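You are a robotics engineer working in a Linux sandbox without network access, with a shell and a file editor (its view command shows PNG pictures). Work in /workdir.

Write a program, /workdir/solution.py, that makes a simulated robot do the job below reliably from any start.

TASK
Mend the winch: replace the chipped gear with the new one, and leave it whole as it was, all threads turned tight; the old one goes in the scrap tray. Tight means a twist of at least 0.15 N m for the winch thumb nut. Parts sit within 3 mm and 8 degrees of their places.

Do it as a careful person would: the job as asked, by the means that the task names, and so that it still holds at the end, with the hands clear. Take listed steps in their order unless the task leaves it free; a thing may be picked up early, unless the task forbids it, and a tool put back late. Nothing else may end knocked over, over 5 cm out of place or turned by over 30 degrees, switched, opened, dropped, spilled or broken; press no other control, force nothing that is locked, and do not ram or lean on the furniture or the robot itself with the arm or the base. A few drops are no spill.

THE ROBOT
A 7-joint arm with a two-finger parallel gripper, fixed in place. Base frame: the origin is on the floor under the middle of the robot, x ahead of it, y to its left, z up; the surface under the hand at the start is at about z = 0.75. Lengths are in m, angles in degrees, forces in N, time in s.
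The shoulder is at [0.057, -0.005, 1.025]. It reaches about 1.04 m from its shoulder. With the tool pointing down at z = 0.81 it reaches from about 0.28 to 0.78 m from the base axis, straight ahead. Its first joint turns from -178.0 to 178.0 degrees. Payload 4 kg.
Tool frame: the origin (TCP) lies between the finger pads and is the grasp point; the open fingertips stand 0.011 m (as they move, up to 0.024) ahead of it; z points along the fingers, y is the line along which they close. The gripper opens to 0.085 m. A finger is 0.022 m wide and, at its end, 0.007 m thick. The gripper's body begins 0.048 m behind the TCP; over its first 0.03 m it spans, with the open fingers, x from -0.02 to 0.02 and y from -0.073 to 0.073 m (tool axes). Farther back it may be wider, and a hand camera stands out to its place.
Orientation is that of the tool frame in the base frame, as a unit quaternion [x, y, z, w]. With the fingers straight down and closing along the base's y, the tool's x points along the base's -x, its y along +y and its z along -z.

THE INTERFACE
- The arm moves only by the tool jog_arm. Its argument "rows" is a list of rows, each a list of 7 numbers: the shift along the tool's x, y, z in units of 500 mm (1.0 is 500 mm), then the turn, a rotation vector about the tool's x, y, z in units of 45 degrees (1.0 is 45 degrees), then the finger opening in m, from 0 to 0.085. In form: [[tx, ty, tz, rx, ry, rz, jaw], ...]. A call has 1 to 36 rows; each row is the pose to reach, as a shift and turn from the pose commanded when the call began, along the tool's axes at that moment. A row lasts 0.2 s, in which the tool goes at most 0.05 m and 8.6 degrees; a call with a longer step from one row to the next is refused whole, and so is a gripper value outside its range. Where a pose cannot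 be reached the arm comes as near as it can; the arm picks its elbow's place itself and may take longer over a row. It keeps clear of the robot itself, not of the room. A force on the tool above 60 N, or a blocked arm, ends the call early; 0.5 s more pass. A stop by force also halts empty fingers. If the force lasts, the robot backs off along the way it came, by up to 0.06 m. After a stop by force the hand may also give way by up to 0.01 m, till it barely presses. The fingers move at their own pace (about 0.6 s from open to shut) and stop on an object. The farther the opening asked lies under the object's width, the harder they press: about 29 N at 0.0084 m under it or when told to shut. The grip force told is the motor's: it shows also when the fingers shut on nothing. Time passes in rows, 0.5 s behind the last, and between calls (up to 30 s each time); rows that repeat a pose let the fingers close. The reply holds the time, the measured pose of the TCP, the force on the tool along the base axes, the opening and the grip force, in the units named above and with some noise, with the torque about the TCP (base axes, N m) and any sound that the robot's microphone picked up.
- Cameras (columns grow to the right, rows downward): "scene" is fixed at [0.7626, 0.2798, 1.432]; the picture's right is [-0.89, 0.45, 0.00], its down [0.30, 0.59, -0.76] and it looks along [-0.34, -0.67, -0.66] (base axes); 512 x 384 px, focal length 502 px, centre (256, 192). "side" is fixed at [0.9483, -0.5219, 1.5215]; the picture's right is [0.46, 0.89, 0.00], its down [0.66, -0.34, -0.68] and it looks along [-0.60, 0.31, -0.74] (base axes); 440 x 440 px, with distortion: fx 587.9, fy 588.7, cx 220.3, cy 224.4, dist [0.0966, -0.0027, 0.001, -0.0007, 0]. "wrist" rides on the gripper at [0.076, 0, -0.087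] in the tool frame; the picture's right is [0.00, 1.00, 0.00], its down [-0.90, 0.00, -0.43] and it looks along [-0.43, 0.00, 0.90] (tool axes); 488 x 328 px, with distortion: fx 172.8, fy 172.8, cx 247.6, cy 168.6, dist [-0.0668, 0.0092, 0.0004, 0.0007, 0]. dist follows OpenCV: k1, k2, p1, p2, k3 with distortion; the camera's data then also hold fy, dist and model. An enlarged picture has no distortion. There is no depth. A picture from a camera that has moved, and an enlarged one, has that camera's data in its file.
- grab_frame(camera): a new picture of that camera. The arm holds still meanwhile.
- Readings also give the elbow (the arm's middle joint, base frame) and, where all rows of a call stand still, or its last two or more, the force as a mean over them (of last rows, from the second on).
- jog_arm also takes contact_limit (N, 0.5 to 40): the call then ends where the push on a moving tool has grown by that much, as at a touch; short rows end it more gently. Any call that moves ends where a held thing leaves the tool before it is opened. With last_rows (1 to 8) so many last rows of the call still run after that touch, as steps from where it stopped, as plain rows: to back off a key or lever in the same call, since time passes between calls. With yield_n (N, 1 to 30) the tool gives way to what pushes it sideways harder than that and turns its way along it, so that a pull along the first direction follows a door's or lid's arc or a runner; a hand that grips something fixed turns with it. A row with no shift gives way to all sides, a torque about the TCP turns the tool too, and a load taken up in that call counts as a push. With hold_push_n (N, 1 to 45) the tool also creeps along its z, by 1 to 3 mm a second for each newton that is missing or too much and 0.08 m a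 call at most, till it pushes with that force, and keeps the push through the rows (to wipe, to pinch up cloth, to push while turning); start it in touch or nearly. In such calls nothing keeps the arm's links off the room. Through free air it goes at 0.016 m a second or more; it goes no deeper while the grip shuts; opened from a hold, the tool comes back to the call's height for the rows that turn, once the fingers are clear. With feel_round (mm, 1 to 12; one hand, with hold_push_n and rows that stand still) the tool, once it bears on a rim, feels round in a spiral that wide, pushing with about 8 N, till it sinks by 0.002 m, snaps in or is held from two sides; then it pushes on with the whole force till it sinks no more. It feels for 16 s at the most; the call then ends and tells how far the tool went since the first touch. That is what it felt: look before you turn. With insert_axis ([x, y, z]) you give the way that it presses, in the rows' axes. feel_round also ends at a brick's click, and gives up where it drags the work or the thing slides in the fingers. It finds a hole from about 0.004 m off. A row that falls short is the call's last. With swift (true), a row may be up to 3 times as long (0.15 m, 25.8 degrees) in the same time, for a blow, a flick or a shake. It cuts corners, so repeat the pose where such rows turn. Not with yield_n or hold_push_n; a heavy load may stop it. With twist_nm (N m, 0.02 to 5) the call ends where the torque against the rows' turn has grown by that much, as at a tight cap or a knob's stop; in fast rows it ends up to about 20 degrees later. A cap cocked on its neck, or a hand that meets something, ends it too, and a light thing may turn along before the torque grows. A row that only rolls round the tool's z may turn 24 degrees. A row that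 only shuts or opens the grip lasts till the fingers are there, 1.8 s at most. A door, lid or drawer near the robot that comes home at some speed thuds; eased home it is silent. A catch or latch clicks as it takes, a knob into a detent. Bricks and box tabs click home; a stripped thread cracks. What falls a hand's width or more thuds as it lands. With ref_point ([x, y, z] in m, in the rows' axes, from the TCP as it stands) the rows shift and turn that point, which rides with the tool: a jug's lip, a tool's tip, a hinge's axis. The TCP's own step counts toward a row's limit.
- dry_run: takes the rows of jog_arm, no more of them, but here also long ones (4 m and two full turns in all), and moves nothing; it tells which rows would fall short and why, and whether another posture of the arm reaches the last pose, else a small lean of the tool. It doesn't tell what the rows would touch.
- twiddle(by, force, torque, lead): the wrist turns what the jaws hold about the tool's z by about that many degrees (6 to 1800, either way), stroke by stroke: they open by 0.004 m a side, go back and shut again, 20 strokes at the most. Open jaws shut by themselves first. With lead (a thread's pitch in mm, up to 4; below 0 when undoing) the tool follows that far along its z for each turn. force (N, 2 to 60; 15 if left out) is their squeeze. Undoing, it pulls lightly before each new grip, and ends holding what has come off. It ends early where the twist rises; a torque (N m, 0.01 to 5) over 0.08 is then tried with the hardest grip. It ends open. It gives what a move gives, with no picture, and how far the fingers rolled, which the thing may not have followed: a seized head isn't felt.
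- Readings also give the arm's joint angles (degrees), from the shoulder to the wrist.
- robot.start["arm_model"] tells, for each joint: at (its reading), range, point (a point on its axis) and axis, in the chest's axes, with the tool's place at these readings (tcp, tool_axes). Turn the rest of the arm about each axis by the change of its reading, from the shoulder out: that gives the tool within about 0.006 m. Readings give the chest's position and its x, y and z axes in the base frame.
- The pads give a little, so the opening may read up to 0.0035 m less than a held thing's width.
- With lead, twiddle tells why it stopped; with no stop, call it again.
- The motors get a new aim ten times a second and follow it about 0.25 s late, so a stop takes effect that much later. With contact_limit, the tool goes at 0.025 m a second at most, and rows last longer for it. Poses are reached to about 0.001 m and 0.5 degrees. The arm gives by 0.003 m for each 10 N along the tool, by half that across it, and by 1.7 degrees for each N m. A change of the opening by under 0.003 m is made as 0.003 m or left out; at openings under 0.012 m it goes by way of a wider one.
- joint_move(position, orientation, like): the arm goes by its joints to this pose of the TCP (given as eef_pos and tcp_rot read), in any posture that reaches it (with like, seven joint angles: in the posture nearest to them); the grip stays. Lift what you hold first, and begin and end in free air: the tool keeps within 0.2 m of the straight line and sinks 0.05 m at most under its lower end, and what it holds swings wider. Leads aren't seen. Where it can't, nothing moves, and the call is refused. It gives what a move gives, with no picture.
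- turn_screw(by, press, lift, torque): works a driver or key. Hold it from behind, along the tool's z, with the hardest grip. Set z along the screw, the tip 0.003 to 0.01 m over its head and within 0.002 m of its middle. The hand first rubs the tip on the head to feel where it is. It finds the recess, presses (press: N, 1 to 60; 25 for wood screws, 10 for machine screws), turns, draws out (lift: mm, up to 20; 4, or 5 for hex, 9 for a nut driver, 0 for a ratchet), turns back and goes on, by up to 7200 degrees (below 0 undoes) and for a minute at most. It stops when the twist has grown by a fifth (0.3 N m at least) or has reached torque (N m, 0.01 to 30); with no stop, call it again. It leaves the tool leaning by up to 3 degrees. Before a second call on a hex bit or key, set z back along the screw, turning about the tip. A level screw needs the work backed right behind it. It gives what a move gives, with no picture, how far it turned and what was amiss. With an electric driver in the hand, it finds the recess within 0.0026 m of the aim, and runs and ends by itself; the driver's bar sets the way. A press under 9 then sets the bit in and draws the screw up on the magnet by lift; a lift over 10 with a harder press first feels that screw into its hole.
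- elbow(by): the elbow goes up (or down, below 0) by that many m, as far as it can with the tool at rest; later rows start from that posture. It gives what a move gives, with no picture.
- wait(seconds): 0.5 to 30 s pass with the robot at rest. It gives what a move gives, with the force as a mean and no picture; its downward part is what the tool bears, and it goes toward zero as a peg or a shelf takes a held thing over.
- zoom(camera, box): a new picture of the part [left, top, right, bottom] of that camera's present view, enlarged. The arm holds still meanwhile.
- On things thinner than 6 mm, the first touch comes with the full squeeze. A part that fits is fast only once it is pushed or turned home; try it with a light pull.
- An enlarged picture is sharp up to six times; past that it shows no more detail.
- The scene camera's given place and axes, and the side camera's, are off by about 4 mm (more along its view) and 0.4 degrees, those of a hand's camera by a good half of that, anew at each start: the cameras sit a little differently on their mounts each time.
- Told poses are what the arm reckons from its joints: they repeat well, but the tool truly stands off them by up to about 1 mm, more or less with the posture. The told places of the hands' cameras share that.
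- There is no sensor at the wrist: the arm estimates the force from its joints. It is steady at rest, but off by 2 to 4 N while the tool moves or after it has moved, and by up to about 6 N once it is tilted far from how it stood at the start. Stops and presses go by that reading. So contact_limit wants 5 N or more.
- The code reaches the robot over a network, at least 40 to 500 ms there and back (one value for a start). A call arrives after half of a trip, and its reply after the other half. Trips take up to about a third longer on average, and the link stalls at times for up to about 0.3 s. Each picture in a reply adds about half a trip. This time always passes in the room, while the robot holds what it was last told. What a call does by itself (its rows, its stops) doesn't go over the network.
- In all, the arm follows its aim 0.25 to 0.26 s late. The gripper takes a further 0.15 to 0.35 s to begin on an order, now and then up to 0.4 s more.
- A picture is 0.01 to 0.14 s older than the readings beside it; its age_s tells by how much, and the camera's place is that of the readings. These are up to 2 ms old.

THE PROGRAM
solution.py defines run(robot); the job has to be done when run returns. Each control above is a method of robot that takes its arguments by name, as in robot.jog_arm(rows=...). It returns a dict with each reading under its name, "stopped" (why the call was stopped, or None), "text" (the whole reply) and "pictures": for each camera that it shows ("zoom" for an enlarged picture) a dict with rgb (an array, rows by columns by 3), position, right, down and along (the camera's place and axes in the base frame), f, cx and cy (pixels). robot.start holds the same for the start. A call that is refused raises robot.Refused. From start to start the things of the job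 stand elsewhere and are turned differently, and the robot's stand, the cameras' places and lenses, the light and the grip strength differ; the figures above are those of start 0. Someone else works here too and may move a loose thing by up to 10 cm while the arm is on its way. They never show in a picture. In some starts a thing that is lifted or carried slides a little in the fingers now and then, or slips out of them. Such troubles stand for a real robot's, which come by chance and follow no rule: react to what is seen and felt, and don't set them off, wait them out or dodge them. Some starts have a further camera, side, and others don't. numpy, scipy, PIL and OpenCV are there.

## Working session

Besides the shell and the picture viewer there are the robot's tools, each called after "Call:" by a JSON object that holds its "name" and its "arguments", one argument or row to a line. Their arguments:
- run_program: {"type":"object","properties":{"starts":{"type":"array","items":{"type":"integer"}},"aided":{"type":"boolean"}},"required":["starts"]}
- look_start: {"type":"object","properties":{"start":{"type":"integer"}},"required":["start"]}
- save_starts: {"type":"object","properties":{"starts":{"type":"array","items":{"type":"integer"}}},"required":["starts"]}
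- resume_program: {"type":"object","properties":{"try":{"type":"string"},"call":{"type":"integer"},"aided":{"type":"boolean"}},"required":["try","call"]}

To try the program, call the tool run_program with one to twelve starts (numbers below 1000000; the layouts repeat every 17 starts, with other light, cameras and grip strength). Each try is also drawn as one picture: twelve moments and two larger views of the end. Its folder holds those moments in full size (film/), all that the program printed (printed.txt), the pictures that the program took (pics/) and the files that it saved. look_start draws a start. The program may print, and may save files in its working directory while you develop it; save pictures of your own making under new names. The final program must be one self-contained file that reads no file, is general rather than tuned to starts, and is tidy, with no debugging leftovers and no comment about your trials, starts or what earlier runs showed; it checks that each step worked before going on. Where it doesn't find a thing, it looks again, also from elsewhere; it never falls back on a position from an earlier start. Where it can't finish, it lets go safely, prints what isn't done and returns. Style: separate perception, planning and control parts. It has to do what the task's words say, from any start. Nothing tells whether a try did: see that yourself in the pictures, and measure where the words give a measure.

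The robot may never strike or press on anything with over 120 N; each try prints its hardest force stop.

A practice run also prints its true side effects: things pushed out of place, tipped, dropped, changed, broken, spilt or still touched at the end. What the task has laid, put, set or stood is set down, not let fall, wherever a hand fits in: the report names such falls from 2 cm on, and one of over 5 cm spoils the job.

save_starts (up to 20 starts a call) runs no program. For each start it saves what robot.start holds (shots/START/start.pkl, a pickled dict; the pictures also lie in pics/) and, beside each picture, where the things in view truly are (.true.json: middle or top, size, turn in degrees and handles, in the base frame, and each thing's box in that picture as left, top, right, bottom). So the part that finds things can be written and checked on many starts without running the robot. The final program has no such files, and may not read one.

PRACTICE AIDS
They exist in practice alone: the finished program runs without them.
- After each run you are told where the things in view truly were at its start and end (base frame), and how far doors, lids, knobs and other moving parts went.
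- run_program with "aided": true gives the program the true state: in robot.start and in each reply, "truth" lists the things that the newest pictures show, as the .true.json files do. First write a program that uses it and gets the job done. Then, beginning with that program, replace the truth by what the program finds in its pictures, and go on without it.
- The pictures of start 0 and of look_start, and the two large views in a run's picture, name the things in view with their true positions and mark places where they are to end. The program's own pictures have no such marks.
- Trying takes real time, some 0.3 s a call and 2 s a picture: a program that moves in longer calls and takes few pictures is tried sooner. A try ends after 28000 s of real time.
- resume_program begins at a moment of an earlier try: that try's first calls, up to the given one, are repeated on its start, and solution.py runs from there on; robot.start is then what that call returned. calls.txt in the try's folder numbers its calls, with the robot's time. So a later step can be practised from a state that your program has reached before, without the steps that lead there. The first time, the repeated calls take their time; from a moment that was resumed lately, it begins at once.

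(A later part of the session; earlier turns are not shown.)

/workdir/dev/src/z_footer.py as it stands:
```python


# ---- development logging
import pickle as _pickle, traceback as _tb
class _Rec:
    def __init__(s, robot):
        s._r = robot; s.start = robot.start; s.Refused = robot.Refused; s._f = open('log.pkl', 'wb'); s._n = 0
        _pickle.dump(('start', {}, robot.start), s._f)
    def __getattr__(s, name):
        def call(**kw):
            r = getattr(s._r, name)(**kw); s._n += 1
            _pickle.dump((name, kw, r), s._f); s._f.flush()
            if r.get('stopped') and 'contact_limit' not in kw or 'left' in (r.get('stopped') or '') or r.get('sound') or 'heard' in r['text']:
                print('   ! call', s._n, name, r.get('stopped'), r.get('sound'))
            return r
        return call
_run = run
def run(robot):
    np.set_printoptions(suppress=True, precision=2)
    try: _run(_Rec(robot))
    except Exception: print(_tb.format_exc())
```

```bash
cd /workdir; cat runs/017*/printed.txt
```

```text
0 cmd [ 0.  0. 40.  0.  0.  0.] got [-0.1  0.4 40.5] [-0.34  0.    0.  ] err [-0.1  0.4  0.5] [-0.34  0.    0.  ] 1.2
zero cmd [0. 0. 0. 0. 0. 0.] got [ 0.  -0.1 -0.2] [0.11 0.   0.  ] err [ 0.  -0.1 -0.2] [0.11 0.   0.  ] 1.9
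zero cmd [0. 0. 0. 0. 0. 0.] got [ 0.  -0.1 -0.2] [0.11 0.   0.  ] err [ 0.  -0.1 -0.2] [0.11 0.   0.  ] 2.7
x cmd [0.2 0.  0.  0.  0.  0. ] got [ 0.  -0.1 -0.1] [0. 0. 0.] err [-0.2 -0.1 -0.1] [0. 0. 0.] 3.4
x cmd [0.4 0.  0.  0.  0.  0. ] got [ 0.  -0.1 -0.2] [0.11 0.   0.  ] err [-0.4 -0.1 -0.2] [0.11 0.   0.  ] 4.2
x cmd [0.6 0.  0.  0.  0.  0. ] got [ 0.  -0.1 -0.1] [0.11 0.   0.  ] err [-0.6 -0.1 -0.1] [0.11 0.   0.  ] 4.9
x cmd [0.8 0.  0.  0.  0.  0. ] got [ 1.5  0.  -0.4] [0. 0. 0.] err [ 0.7  0.  -0.4] [0. 0. 0.] 5.7
x cmd [1. 0. 0. 0. 0. 0.] got [ 1.3  0.  -0.5] [0.11 0.   0.  ] err [ 0.3  0.  -0.5] [0.11 0.   0.  ] 6.4
x cmd [1.2 0.  0.  0.  0.  0. ] got [ 1.3  0.  -0.4] [0.11 0.   0.  ] err [ 0.1  0.  -0.4] [0.11 0.   0.  ] 7.2
x cmd [1.4 0.  0.  0.  0.  0. ] got [ 1.3  0.  -0.4] [0.11 0.   0.  ] err [-0.1  0.  -0.4] [0.11 0.   0.  ] 8.0
x cmd [1.6 0.  0.  0.  0.  0. ] got [ 1.3  0.  -0.5] [0.11 0.   0.  ] err [-0.3  0.  -0.5] [0.11 0.   0.  ] 8.7
x cmd [1.8 0.  0.  0.  0.  0. ] got [ 1.3  0.  -0.4] [0.11 0.   0.  ] err [-0.5  0.  -0.4] [0.11 0.   0.  ] 9.5
x cmd [2. 0. 0. 0. 0. 0.] got [ 2.3 -0.6 -0.4] [0.11 0.   0.  ] err [ 0.3 -0.6 -0.4] [0.11 0.   0.  ] 10.2
x cmd [2.2 0.  0.  0.  0.  0. ] got [ 2.2 -0.6 -0.3] [0. 0. 0.] err [-0.  -0.6 -0.3] [0. 0. 0.] 11.0
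x cmd [2.4 0.  0.  0.  0.  0. ] got [ 2.2 -0.6 -0.4] [0.11 0.   0.  ] err [-0.2 -0.6 -0.4] [0.11 0.   0.  ] 11.7
-x cmd [2.2 0.  0.  0.  0.  0. ] got [ 2.2 -0.6 -0.3] [0.11 0.   0.  ] err [-0.  -0.6 -0.3] [0.11 0.   0.  ] 12.5
-x cmd [2. 0. 0. 0. 0. 0.] got [ 2.2 -0.6 -0.3] [0.11 0.   0.  ] err [ 0.2 -0.6 -0.3] [0.11 0.   0.  ] 13.2
-x cmd [1.8 0.  0.  0.  0.  0. ] got [ 2.2 -0.6 -0.3] [0.11 0.   0.  ] err [ 0.4 -0.6 -0.3] [0.11 0.   0.  ] 14.0
-x cmd [1.6 0.  0.  0.  0.  0. ] got [ 1.4  0.1 -0.3] [0.11 0.   0.  ] err [-0.2  0.1 -0.3] [0.11 0.   0.  ] 14.7
-x cmd [1.4 0.  0.  0.  0.  0. ] got [ 1.5  0.  -0.4] [0.11 0.   0.  ] err [ 0.1  0.  -0.4] [0.11 0.   0.  ] 15.5
-x cmd [1.2 0.  0.  0.  0.  0. ] got [ 1.5  0.  -0.3] [0.11 0.   0.  ] err [ 0.3  0.  -0.3] [0.11 0.   0.  ] 16.2
zero cmd [1.2 0.  0.  0.  0.  0. ] got [ 1.5  0.  -0.3] [0.11 0.   0.  ] err [ 0.3  0.  -0.3] [0.11 0.   0.  ] 17.4
zero cmd [1.2 0.  0.  0.  0.  0. ] got [ 1.5  0.  -0.3] [0.11 0.   0.  ] err [ 0.3  0.  -0.3] [0.11 0.   0.  ] 18.6
yaw cmd [1.2 0.  0.  0.  0.  0.1] got [ 1.5  0.  -0.3] [0.11 0.   0.  ] err [ 0.3  0.  -0.3] [ 0.11  0.   -0.1 ] 19.3
yaw cmd [1.2 0.  0.  0.  0.  0.2] got [ 1.5  0.  -0.3] [0.11 0.   0.  ] err [ 0.3  0.  -0.3] [ 0.11  0.   -0.2 ] 20.1
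yaw cmd [1.2 0.  0.  0.  0.  0.3] got [ 1.5  0.  -0.3] [0.11 0.   0.  ] err [ 0.3  0.  -0.3] [ 0.11  0.   -0.3 ] 20.8
yaw cmd [1.2 0.  0.  0.  0.  0.4] got [ 1.5  0.  -0.3] [ 0.   -0.    0.46] err [ 0.3  0.  -0.3] [ 0.   -0.    0.06] 21.6
yaw cmd [1.2 0.  0.  0.  0.  0.5] got [ 1.5  0.  -0.3] [ 0.11 -0.    0.46] err [ 0.3  0.  -0.3] [ 0.11 -0.   -0.04] 22.3
yaw cmd [1.2 0.  0.  0.  0.  0.6] got [ 1.5  0.  -0.3] [ 0.11 -0.    0.46] err [ 0.3  0.  -0.3] [ 0.11 -0.   -0.14] 23.1
yaw cmd [1.2 0.  0.  0.  0.  0.7] got [ 1.5  0.  -0.3] [ 0.   -0.    0.46] err [ 0.3  0.  -0.3] [ 0.   -0.   -0.24] 23.8
yaw cmd [1.2 0.  0.  0.  0.  0.8] got [ 1.5  0.  -0.3] [ 0.11 -0.    0.46] err [ 0.3  0.  -0.3] [ 0.11 -0.   -0.34] 24.6
yaw cmd [1.2 0.  0.  0.  0.  0.9] got [ 1.5  0.  -0.3] [ 0.   -0.    1.03] err [ 0.3  0.  -0.3] [ 0.   -0.    0.13] 25.4
yaw cmd [1.2 0.  0.  0.  0.  1. ] got [ 1.5  0.  -0.3] [ 0.   -0.    1.03] err [ 0.3  0.  -0.3] [ 0.   -0.    0.03] 26.1
pitch cmd [1.2 0.  0.  0.  0.1 1. ] got [ 1.5  0.  -0.3] [ 0.   -0.    1.03] err [ 0.3  0.  -0.3] [ 0.   -0.1   0.03] 26.9
pitch cmd [1.2 0.  0.  0.  0.2 1. ] got [ 1.3  0.1 -0.4] [0.46 0.46 1.03] err [ 0.1  0.1 -0.4] [0.46 0.26 0.03] 27.6
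pitch cmd [1.2 0.  0.  0.  0.3 1. ] got [ 1.4  0.1 -0.4] [0.46 0.34 1.03] err [ 0.2  0.1 -0.4] [0.46 0.04 0.03] 28.4
pitch cmd [1.2 0.  0.  0.  0.4 1. ] got [ 1.4  0.1 -0.3] [0.46 0.34 1.03] err [ 0.2  0.1 -0.3] [ 0.46 -0.06  0.03] 29.1
pitch cmd [1.2 0.  0.  0.  0.5 1. ] got [ 1.4  0.1 -0.3] [0.46 0.34 1.03] err [ 0.2  0.1 -0.3] [ 0.46 -0.16  0.03] 30.0
pitch cmd [1.2 0.  0.  0.  0.6 1. ] got [ 1.4  0.1 -0.3] [0.46 0.34 1.03] err [ 0.2  0.1 -0.3] [ 0.46 -0.26  0.03] 30.8
pitch cmd [1.2 0.  0.  0.  0.7 1. ] got [ 1.4  0.1 -0.3] [0.46 0.34 1.03] err [ 0.2  0.1 -0.3] [ 0.46 -0.36  0.03] 31.5
pitch cmd [1.2 0.  0.  0.  0.8 1. ] got [ 1.2  -0.9  -0.61] [0.46 0.91 1.03] err [-0.   -0.9  -0.61] [0.46 0.11 0.03] 32.3
pitch cmd [1.2 0.  0.  0.  0.9 1. ] got [ 1.1 -0.5 -0.6] [0.34 0.8  1.03] err [-0.1 -0.5 -0.6] [ 0.34 -0.1   0.03] 33.0
pitch cmd [1.2 0.  0.  0.  1.  1. ] got [ 1.1 -0.5 -0.6] [0.46 0.8  1.03] err [-0.1 -0.5 -0.6] [ 0.46 -0.2   0.03] 33.8
y3 cmd [1.2 0.2 0.  0.  1.  1. ] got [ 1.1 -0.5 -0.5] [0.34 0.8  1.03] err [-0.1 -0.7 -0.5] [ 0.34 -0.2   0.03] 34.9
y3 cmd [1.2 0.4 0.  0.  1.  1. ] got [ 1.1 -0.5 -0.6] [0.34 0.8  1.03] err [-0.1 -0.9 -0.6] [ 0.34 -0.2   0.03] 36.1
y3 cmd [1.2 0.6 0.  0.  1.  1. ] got [ 1.6  0.7 -0.5] [0.46 0.8  1.03] err [ 0.4  0.1 -0.5] [ 0.46 -0.2   0.03] 37.2
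y3 cmd [1.2 0.8 0.  0.  1.  1. ] got [ 1.6  0.7 -0.4] [0.34 0.8  1.03] err [ 0.4 -0.1 -0.4] [ 0.34 -0.2   0.03] 38.4
y3 cmd [1.2 1.  0.  0.  1.  1. ] got [ 1.6  0.7 -0.5] [0.34 0.8  1.03] err [ 0.4 -0.3 -0.5] [ 0.34 -0.2   0.03] 39.6
y3 cmd [1.2 1.2 0.  0.  1.  1. ] got [ 1.    1.3  -0.59] [0.46 0.8  1.03] err [-0.2   0.1  -0.59] [ 0.46 -0.2   0.03] 40.7
y3 cmd [1.2 1.4 0.  0.  1.  1. ] got [ 1.    1.2  -0.49] [0.34 0.8  1.03] err [-0.2  -0.2  -0.49] [ 0.34 -0.2   0.03] 41.9
y3 cmd [1.2 1.6 0.  0.  1.  1. ] got [ 1.    1.2  -0.59] [0.34 0.8  1.03] err [-0.2  -0.4  -0.59] [ 0.34 -0.2   0.03] 43.0
z cmd [1.2 1.6 2.  0.  1.  1. ] got [1.6  1.99 0.91] [0.34 0.8  1.03] err [ 0.4   0.39 -1.09] [ 0.34 -0.2   0.03] 43.8
z cmd [1.2 1.6 4.  0.  1.  1. ] got [1.7  1.38 3.51] [0.34 0.8  1.03] err [ 0.5  -0.22 -0.49] [ 0.34 -0.2   0.03] 44.5
z cmd [1.2 1.6 6.  0.  1.  1. ] got [1.7  1.57 5.81] [0.34 0.8  1.03] err [ 0.5  -0.03 -0.19] [ 0.34 -0.2   0.03] 45.3
z cmd [1.2 1.6 8.  0.  1.  1. ] got [1.6  1.55 7.61] [0.34 0.8  1.03] err [ 0.4  -0.05 -0.39] [ 0.34 -0.2   0.03] 46.0
z cmd [ 1.2  1.6 10.   0.   1.   1. ] got [1.4  1.54 9.31] [0.34 0.8  1.03] err [ 0.2  -0.06 -0.69] [ 0.34 -0.2   0.03] 46.8
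z cmd [ 1.2  1.6 12.   0.   1.   1. ] got [ 1.4   1.53 11.51] [0.34 0.8  1.03] err [ 0.2  -0.07 -0.49] [ 0.34 -0.2   0.03] 47.5
z cmd [ 1.2  1.6 14.   0.   1.   1. ] got [ 1.7   1.32 13.41] [0.46 0.8  1.03] err [ 0.5  -0.28 -0.59] [ 0.46 -0.2   0.03] 48.3
z cmd [ 1.2  1.6 16.   0.   1.   1. ] got [ 1.5   1.61 15.61] [0.34 0.8  1.03] err [ 0.3   0.01 -0.39] [ 0.34 -0.2   0.03] 49.1
jaw cmd [ 1.2  1.6 16.   0.   1.   1. ] got [ 1.5   1.61 15.61] [0.34 0.8  1.03] err [ 0.3   0.01 -0.39] [ 0.34 -0.2   0.03] 50.2
jaw cmd [ 1.2  1.6 16.   0.   1.   1. ] got [ 1.5   1.61 15.61] [0.34 0.8  1.03] err [ 0.3   0.01 -0.39] [ 0.34 -0.2   0.03] 51.4
jaw cmd [ 1.2  1.6 16.   0.   1.   1. ] got [ 1.5   1.61 15.61] [0.34 0.8  1.03] err [ 0.3   0.01 -0.39] [ 0.34 -0.2   0.03] 52.5
zx cmd [ 1.4  1.6 19.   0.   1.   1. ] got [ 1.6   1.49 18.31] [0.34 0.8  1.03] err [ 0.2  -0.11 -0.69] [ 0.34 -0.2   0.03] 53.8
zx cmd [ 1.6  1.6 22.   0.   1.   1. ] got [ 1.5   1.37 21.51] [0.34 0.8  1.03] err [-0.1  -0.23 -0.49] [ 0.34 -0.2   0.03] 54.5
zx cmd [ 1.8  1.6 25.   0.   1.   1. ] got [ 2.5   1.55 24.21] [0.34 0.8  1.15] err [ 0.7  -0.05 -0.79] [ 0.34 -0.2   0.15] 55.3
zx cmd [ 2.   1.6 28.   0.   1.   1. ] got [ 2.3   1.34 27.41] [0.34 0.8  1.15] err [ 0.3  -0.26 -0.59] [ 0.34 -0.2   0.15] 56.0
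zx cmd [ 2.2  1.6 31.   0.   1.   1. ] got [ 2.7   1.22 30.41] [0.34 0.8  1.03] err [ 0.5  -0.38 -0.59] [ 0.34 -0.2   0.03] 56.8
zx cmd [ 2.4  1.6 34.   0.   1.   1. ] got [ 2.6   1.3  33.11] [0.34 0.8  1.15] err [ 0.2  -0.3  -0.89] [ 0.34 -0.2   0.15] 57.5
zx cmd [ 2.6  1.6 37.   0.   1.   1. ] got [ 3.5   0.78 36.21] [0.34 0.8  1.15] err [ 0.9  -0.82 -0.79] [ 0.34 -0.2   0.15] 58.3
zx cmd [ 2.8  1.6 40.   0.   1.   1. ] got [ 3.5   0.56 39.2 ] [0.34 0.8  1.15] err [ 0.7  -1.04 -0.8 ] [ 0.34 -0.2   0.15] 59.1
zc cmd [ 2.8  1.6 43.   0.   1.   1. ] got [ 4.1   1.34 43.11] [0.34 0.8  1.15] err [ 1.3  -0.26  0.11] [ 0.34 -0.2   0.15] 59.8
zc cmd [ 2.8  1.6 46.   0.   1.   1. ] got [ 4.1   1.13 45.21] [0.34 0.8  1.15] err [ 1.3  -0.47 -0.79] [ 0.34 -0.2   0.15] 60.6
zc cmd [ 2.8  1.6 49.   0.   1.   1. ] got [ 4.1   1.21 48.91] [0.34 0.91 1.15] err [ 1.3  -0.39 -0.09] [ 0.34 -0.09  0.15] 61.3
zc cmd [ 2.8  1.6 52.   0.   1.   1. ] got [ 4.3   0.99 51.21] [0.34 0.8  1.15] err [ 1.5  -0.61 -0.79] [ 0.34 -0.2   0.15] 62.1
zc cmd [ 2.8  1.6 55.   0.   1.   1. ] got [ 4.3   0.47 54.9 ] [0.34 0.8  1.15] err [ 1.5  -1.13 -0.1 ] [ 0.34 -0.2   0.15] 62.8
zc cmd [ 2.8  1.6 58.   0.   1.   1. ] got [ 4.2   0.76 57.31] [0.34 0.8  1.15] err [ 1.4  -0.84 -0.69] [ 0.34 -0.2   0.15] 63.6
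ref cmd [ 3.   1.6 58.   0.   1.   1. ] got [ 4.2   0.76 57.41] [0.34 0.8  1.03] err [ 1.2  -0.84 -0.59] [ 0.34 -0.2   0.03] 64.3
ref cmd [ 3.2  1.6 58.   0.   1.   1. ] got [ 4.2   0.76 57.41] [0.34 0.8  1.15] err [ 1.   -0.84 -0.59] [ 0.34 -0.2   0.15] 65.1
ref cmd [ 3.4  1.6 58.   0.   1.   1. ] got [ 4.2   0.76 57.41] [0.34 0.8  1.15] err [ 0.8  -0.84 -0.59] [ 0.34 -0.2   0.15] 65.8
ref cmd [ 3.6  1.6 58.   0.   1.   1. ] got [ 4.8   1.56 57.31] [0.34 0.8  1.15] err [ 1.2  -0.04 -0.69] [ 0.34 -0.2   0.15] 66.6
ref cmd [ 3.8  1.6 58.   0.   1.   1. ] got [ 4.7   1.46 57.11] [0.34 0.8  1.15] err [ 0.9  -0.14 -0.89] [ 0.34 -0.2   0.15] 67.4
ref cmd [ 4.   1.6 58.   0.   1.   1. ] got [ 4.7   1.46 57.21] [0.34 0.8  1.15] err [ 0.7  -0.14 -0.79] [ 0.34 -0.2   0.15] 68.1
```

```bash
cd /workdir; ls; ls dev dev/src runs | head -120; wc -l dev/src/*; cat dev/build.sh; cat dev/src/a_geometry.py dev/src/b_things.py
```

```text
dev
pics
runs
shots
solution.py
start0
v
dev:
V.pkl
build.sh
calls.py
cases
cs.py
extract.py
fit.pkl
lab.py
lib0.py
lib1.py
main.py
mont.py
rp.py
src
t1.py
t2.py
t3.py
t4.py
vis0.py

dev/src:
a_geometry.py
b_things.py
c_perception.py
d_planning.py
e_control.py
z_footer.py

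runs:
002_start4
003_start4
004_start4
005_start4
006_start4
007_start4
008_start4
009_start4
010_start4
011_start4
012_start4
013_start4
014_start4
015_start14
015_start6
015_start7
016_start14
016_start3
017_start14
  188 dev/src/a_geometry.py
   68 dev/src/b_things.py
  369 dev/src/c_perception.py
  174 dev/src/d_planning.py
  451 dev/src/e_control.py
   21 dev/src/z_footer.py
 1271 total
#!/bin/bash
cd /workdir/dev/src
cat a_*.py b_*.py c_*.py d_*.py e_*.py > ../main.py
if [ "$1" = clean ]; then cp ../main.py /workdir/solution.py; else cat ../main.py z_footer.py > /workdir/solution.py; fi
python3 -m pyflakes ../main.py 2>/dev/null; python3 -c "import ast;ast.parse(open('/workdir/solution.py').read())"
"""Mend the winch: swap its chipped gear for the new one and put it together again.

Order of work: both thumb nuts, the bridge bar and the drum gear come off and are parked on the
bench; the chipped gear goes into the scrap tray; the new gear, the drum gear, the bar and the nuts
go on, and the nuts are turned tight.

Lengths are in mm and angles in degrees; only Arm and View see the robot's own units. The hand's
frame has its origin at the TCP, z up along the fingers, x toward the hand camera and y along the
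line on which the fingers close.
"""
import copy
import itertools
from functools import cached_property, lru_cache

import cv2
import numpy as np
from scipy import ndimage
from scipy.spatial.transform import Rotation

# ======================================================================================= geometry

UP = np.array([0.0, 0.0, 1.0])


def wrap(angle, period=360.0):
    return (angle + period / 2) % period - period / 2


def bearing(vector):
    return np.degrees(np.arctan2(vector[1], vector[0]))


def span(half, step):
    """Evenly spaced values from -half to half, zero among them."""
    count = int(half / step)
    return np.arange(-count, count + 1) * float(step)


def lattice(*axes):
    return np.array(list(itertools.product(*axes)), float)


def turn_matrix(vector):
    return Rotation.from_rotvec(vector, degrees=True).as_matrix()


def turn_vector(matrix):
    return Rotation.from_matrix(matrix).as_rotvec(degrees=True)


class Pose:
    """A rigid placement. Calling it maps points; a * b is b as given in a's frame."""

    def __init__(self, p=(0, 0, 0), R=np.eye(3)):
        self.p, self.R = np.array(p, float), R

    @staticmethod
    def upright(p, yaw=0.0):
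        return Pose(p, turn_matrix(UP * yaw))

    def __call__(self, points):
        return np.asarray(points) @ self.R.T + self.p

    def __mul__(self, other):
        return Pose(self(other.p), self.R @ other.R)

    def inv(self):
        return Pose(-self.p @ self.R, self.R.T)

    def moved(self, shift=(0, 0, 0), turn=(0, 0, 0)):
        """Shifted, and turned about its own origin, both in the outer axes."""
        return Pose(self.p + shift, turn_matrix(turn) @ self.R)

    def at_height(self, z):
        return Pose([self.p[0], self.p[1], z], self.R)

    @property
    def yaw(self):
        return bearing([self.R[0, 0] + self.R[1, 1], self.R[1, 0] - self.R[0, 1]])

    @property
    def lean(self):
        """The turn that follows the yaw, in the axes that the yaw gives."""
        return turn_vector(turn_matrix(-UP * self.yaw) @ self.R)

    @property
    def tilt(self):
        return np.degrees(np.arccos(np.clip(self.R[2, 2], -1, 1)))


def circle(radius, x=0.0):
    angles = np.linspace(0, 2 * np.pi, 48, endpoint=False)
    return np.c_[x + radius * np.cos(angles), radius * np.sin(angles)]


def box(x0, x1, y0, y1):
    return np.array([[x1, y1], [x0, y1], [x0, y0], [x1, y0]], float)


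def rectangle(length, width):
    return box(-length / 2, length / 2, -width / 2, width / 2)


def cog(teeth, first=0.0):
    """Outline of a module 2 spur gear whose first tooth points along the given angle."""
    radii = teeth + np.array([-2.32, 0.0, 1.7, 1.7, 0.0, -2.32])
    root = 1.65 if teeth > 12 else 1.42
    flanks = np.arcsin(np.array([-root, -1.32, -0.5, 0.5, 1.32, root]) / radii)
    angles = np.radians(first + np.arange(teeth)[:, None] * 360 / teeth) + flanks
    return np.stack([radii * np.cos(angles), radii * np.sin(angles)], -1).reshape(-1, 2)


def trace(outline, height, spacing):
    """Points spread evenly along an outline at a height, and the outline's direction at each."""
    sides = np.roll(outline, -1, axis=0) - outline
    lengths = np.linalg.norm(sides, axis=1)
    starts = np.r_[0, np.cumsum(lengths)]
    stations = np.arange(0.4 * spacing, starts[-1], spacing)
    side = np.searchsorted(starts, stations) - 1
    directions = sides[side] / lengths[side, None]
    points = outline[side] + directions * (stations - starts[side])[:, None]
    return np.c_[points, np.full(len(side), height)], np.c_[directions, np.zeros(len(side))]


class Slab:
    """An outline extruded from low to high; rims are the heights where it shows as an edge."""

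    GRAIN = 0.2

    def __init__(self, outline, low, high, colour=None, rims=()):
        self.outline, self.low, self.high, self.colour, self.rims = outline, low, high, colour, rims
        hull = cv2.convexHull(outline.astype(np.float32))[:, 0]
        self.corners = np.vstack([np.c_[hull, np.full(len(hull), z)] for z in (low, high)])

    def shifted(self, x, z, rims=True):
        return Slab(self.outline + [x, 0], self.low + z, self.high + z, self.colour,
                    [rim + z for rim in self.rims if rims])

    @cached_property
    def _raster(self):
        origin = self.outline.min(0) - 1
        cells = (self.outline - origin) / self.GRAIN
        inside = np.zeros((cells.max(0)[::-1] + 5).astype(int), np.uint8)
        cv2.fillPoly(inside, [np.round(cells * 16).astype(np.int32)], 1, shift=4)
        return origin, cv2.erode(inside, np.ones((3, 3))) > 0

    def hides(self, points, eye):
        """Which of the points the slab covers, as seen from the eye."""
        origin, inside = self._raster
        rays = eye - points
        ends = (np.array([[self.low + 0.1], [self.high - 0.1]]) - points[:, 2]) / (rays[:, 2] + 1e-9)
        enter, leave = np.clip(np.sort(ends, axis=0), 0, 1)
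        stations = enter[:, None] + (leave - enter)[:, None] * np.linspace(0, 1, 12)
        cells = (points[:, None, :2] + stations[..., None] * rays[:, None, :2] - origin) / self.GRAIN
        cells = np.clip(np.round(cells), 0, np.array(inside.shape[::-1]) - 1).astype(int)
        return (leave > enter) & inside[cells[..., 1], cells[..., 0]].any(1)


class Shape:
    """A solid made of slabs, with marks (outline, height) on its faces. The first slab's colour is
    the one it is sought by."""

    def __init__(self, slabs, marks=()):
        self.slabs, self.marks, self.colour = slabs, marks, slabs[0].colour
        self.corners = np.vstack([slab.corners for slab in slabs])
        self.height = self.corners[:, 2].max()
        self.radius = np.linalg.norm(self.corners[:, :2], axis=1).max()

    @cached_property
    def edges(self):
        lines = [(slab.outline, rim) for slab in self.slabs for rim in slab.rims] + list(self.marks)
        return tuple(np.vstack(part) for part in zip(*(trace(*line, 1.0) for line in lines)))

    @cached_property
    def skin(self):
        return np.vstack([trace(slab.outline, z, 5.0)[0]
                          for slab in self.slabs for z in (slab.low, slab.high)])

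    def hides(self, points, eye):
        return np.any([slab.hides(points, eye) for slab in self.slabs], axis=0)

    def carrying(self, loads):
        """This shape with others on it, each given as (shape, x, z, whether its edges count)."""
        slabs = [slab.shifted(x, z, rims) for shape, x, z, rims in loads for slab in shape.slabs]
        marks = [(outline + [x, 0], height + z)
                 for shape, x, z, rims in loads if rims for outline, height in shape.marks]
        return Shape(self.slabs + slabs, list(self.marks) + marks)


# ======================================================================= the winch, parts and hand

# The winch's frame lies on the bench under the middle of the bar, x toward the motor.
STUDS_X, GEAR_X, DRUM_X, MOTOR_X = (72.0, -72.0), 12.0, -24.0, 46.0
DECK_Z, BAR_Z, NUT_Z, SHAFT_TIP_Z, STUD_TIP_Z = 36.0, 66.0, 76.0, 72.6, 90.0
WHEEL_TEETH, PINION_TEETH, DRUM_TEETH = 24, 10, 26
WHEEL_FIRST_TOOTH = 7.5
THREAD_PITCH, THREAD_TURNS = 1.0, 6.0
TRAY_FLOOR = 4.0
BENCH_Z = 750.0  # roughly; the true height is felt

FRAME = Shape(
    [Slab(rectangle(167.4, 71.5), 0, DECK_Z + 0.3, "blue", [DECK_Z + 0.3])]
    + [Slab(circle(6, x), DECK_Z, BAR_Z, "blue") for x in STUDS_X]
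    + [Slab(circle(3, x), BAR_Z, STUD_TIP_Z - 1) for x in STUDS_X]
    + [Slab(circle(2, x), DECK_Z, SHAFT_TIP_Z - 1) for x in (GEAR_X, DRUM_X)],
    [(circle(2, x), STUD_TIP_Z) for x in STUDS_X]
    + [(circle(1.3, x), SHAFT_TIP_Z) for x in (GEAR_X, DRUM_X)])
MOTOR = Shape([Slab(cog(PINION_TEETH), 0, 8.6, None, [8.6])])
GEAR = Shape([Slab(cog(WHEEL_TEETH, WHEEL_FIRST_TOOTH), 0, 6.7, "yellow", [0, 6.7]),
              Slab(cog(PINION_TEETH), 6.7, 18.7, "yellow", [6.7, 18.7]),
              Slab(circle(5.9), 18.7, 29, "yellow", [29])], [(circle(2.9), 29)])
DRUM = Shape([Slab(cog(DRUM_TEETH), 9.5, 16, "red", [9.5, 16]),
              Slab(circle(6), 0, 9.5, "red"),
              Slab(circle(11), 16, 27),
              Slab(circle(11.9), 27, 29, "red", [27, 29])], [(circle(2.9), 29)])
BAR = Shape([Slab(rectangle(168, 20), 0, 10, "white", [0, 10])],
            [(circle(3.3, x), 10) for x in STUDS_X] + [(circle(2.4, x), 10) for x in (GEAR_X, DRUM_X)])
NUT = Shape([Slab(circle(12.85), 3.7, 14, "green", [3.7, 14]), Slab(circle(6), 0, 3.7, "green")],
            [(circle(3.5), 14)])
TRAY = Shape([Slab(rectangle(88, 100), 0, TRAY_FLOOR, "orange")]
             + [Slab(box(x, x + 4, -50, 50), 0, 24, "orange") for x in (-44, 40)]
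             + [Slab(box(-44, 44, y, y + 4), 0, 24, "orange") for y in (-50, 46)])
WHOLE_WINCH = FRAME.carrying([(GEAR, GEAR_X, DECK_Z, False), (DRUM, DRUM_X, DECK_Z, False),
                              (MOTOR, MOTOR_X, DECK_Z, False), (BAR, 0, BAR_Z, True)]
                             + [(NUT, x, NUT_Z, True) for x in STUDS_X])


class Thing:
    """Something on the bench. A part of the winch also has a seat there (x, z), the height of the
    pin that it goes over, the width at which it is gripped and the TCP's height over its foot."""

    def __init__(self, name, shape, seat=None, pin_z=None, width=None, grip_z=None):
        self.name, self.shape, self.pin_z, self.width, self.grip_z = name, shape, pin_z, width, grip_z
        self.seat = seat and Pose([seat[0], 0, seat[1]])
        self.pose = None
        self.mounted = False


def fingertip_depth(opening):
    """How far the fingertips stand out beyond the TCP."""
    return float(np.interp(opening, [13, 26, 45, 65, 85], [24.3, 23.8, 21.9, 17.8, 11.0]))


@lru_cache(maxsize=None)
def hand_shape(opening):
    tip, inner = -fingertip_depth(opening), opening / 2
    links = [(11.5, inner + 8, tip, tip + 20), (13, inner + 16, tip + 20, tip + 38),
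             (16, inner + 28, tip + 38, 32), (20, min(inner + 42, 73), 32, 48)]
    fingers = [Slab(box(-half, half, side * inner, side * outer), low, high)
               for half, outer, low, high in links for side in (-1, 1)]
    return Shape(fingers + [Slab(box(-20, 20, -70, 70), 48, 78), Slab(circle(42), 78, 160),
                            Slab(box(-60, -35, -18, 18), 82, 125)])


CAMERA_HOUSING = Shape([Slab(box(62, 100, -15, 15), 79, 120)])
```

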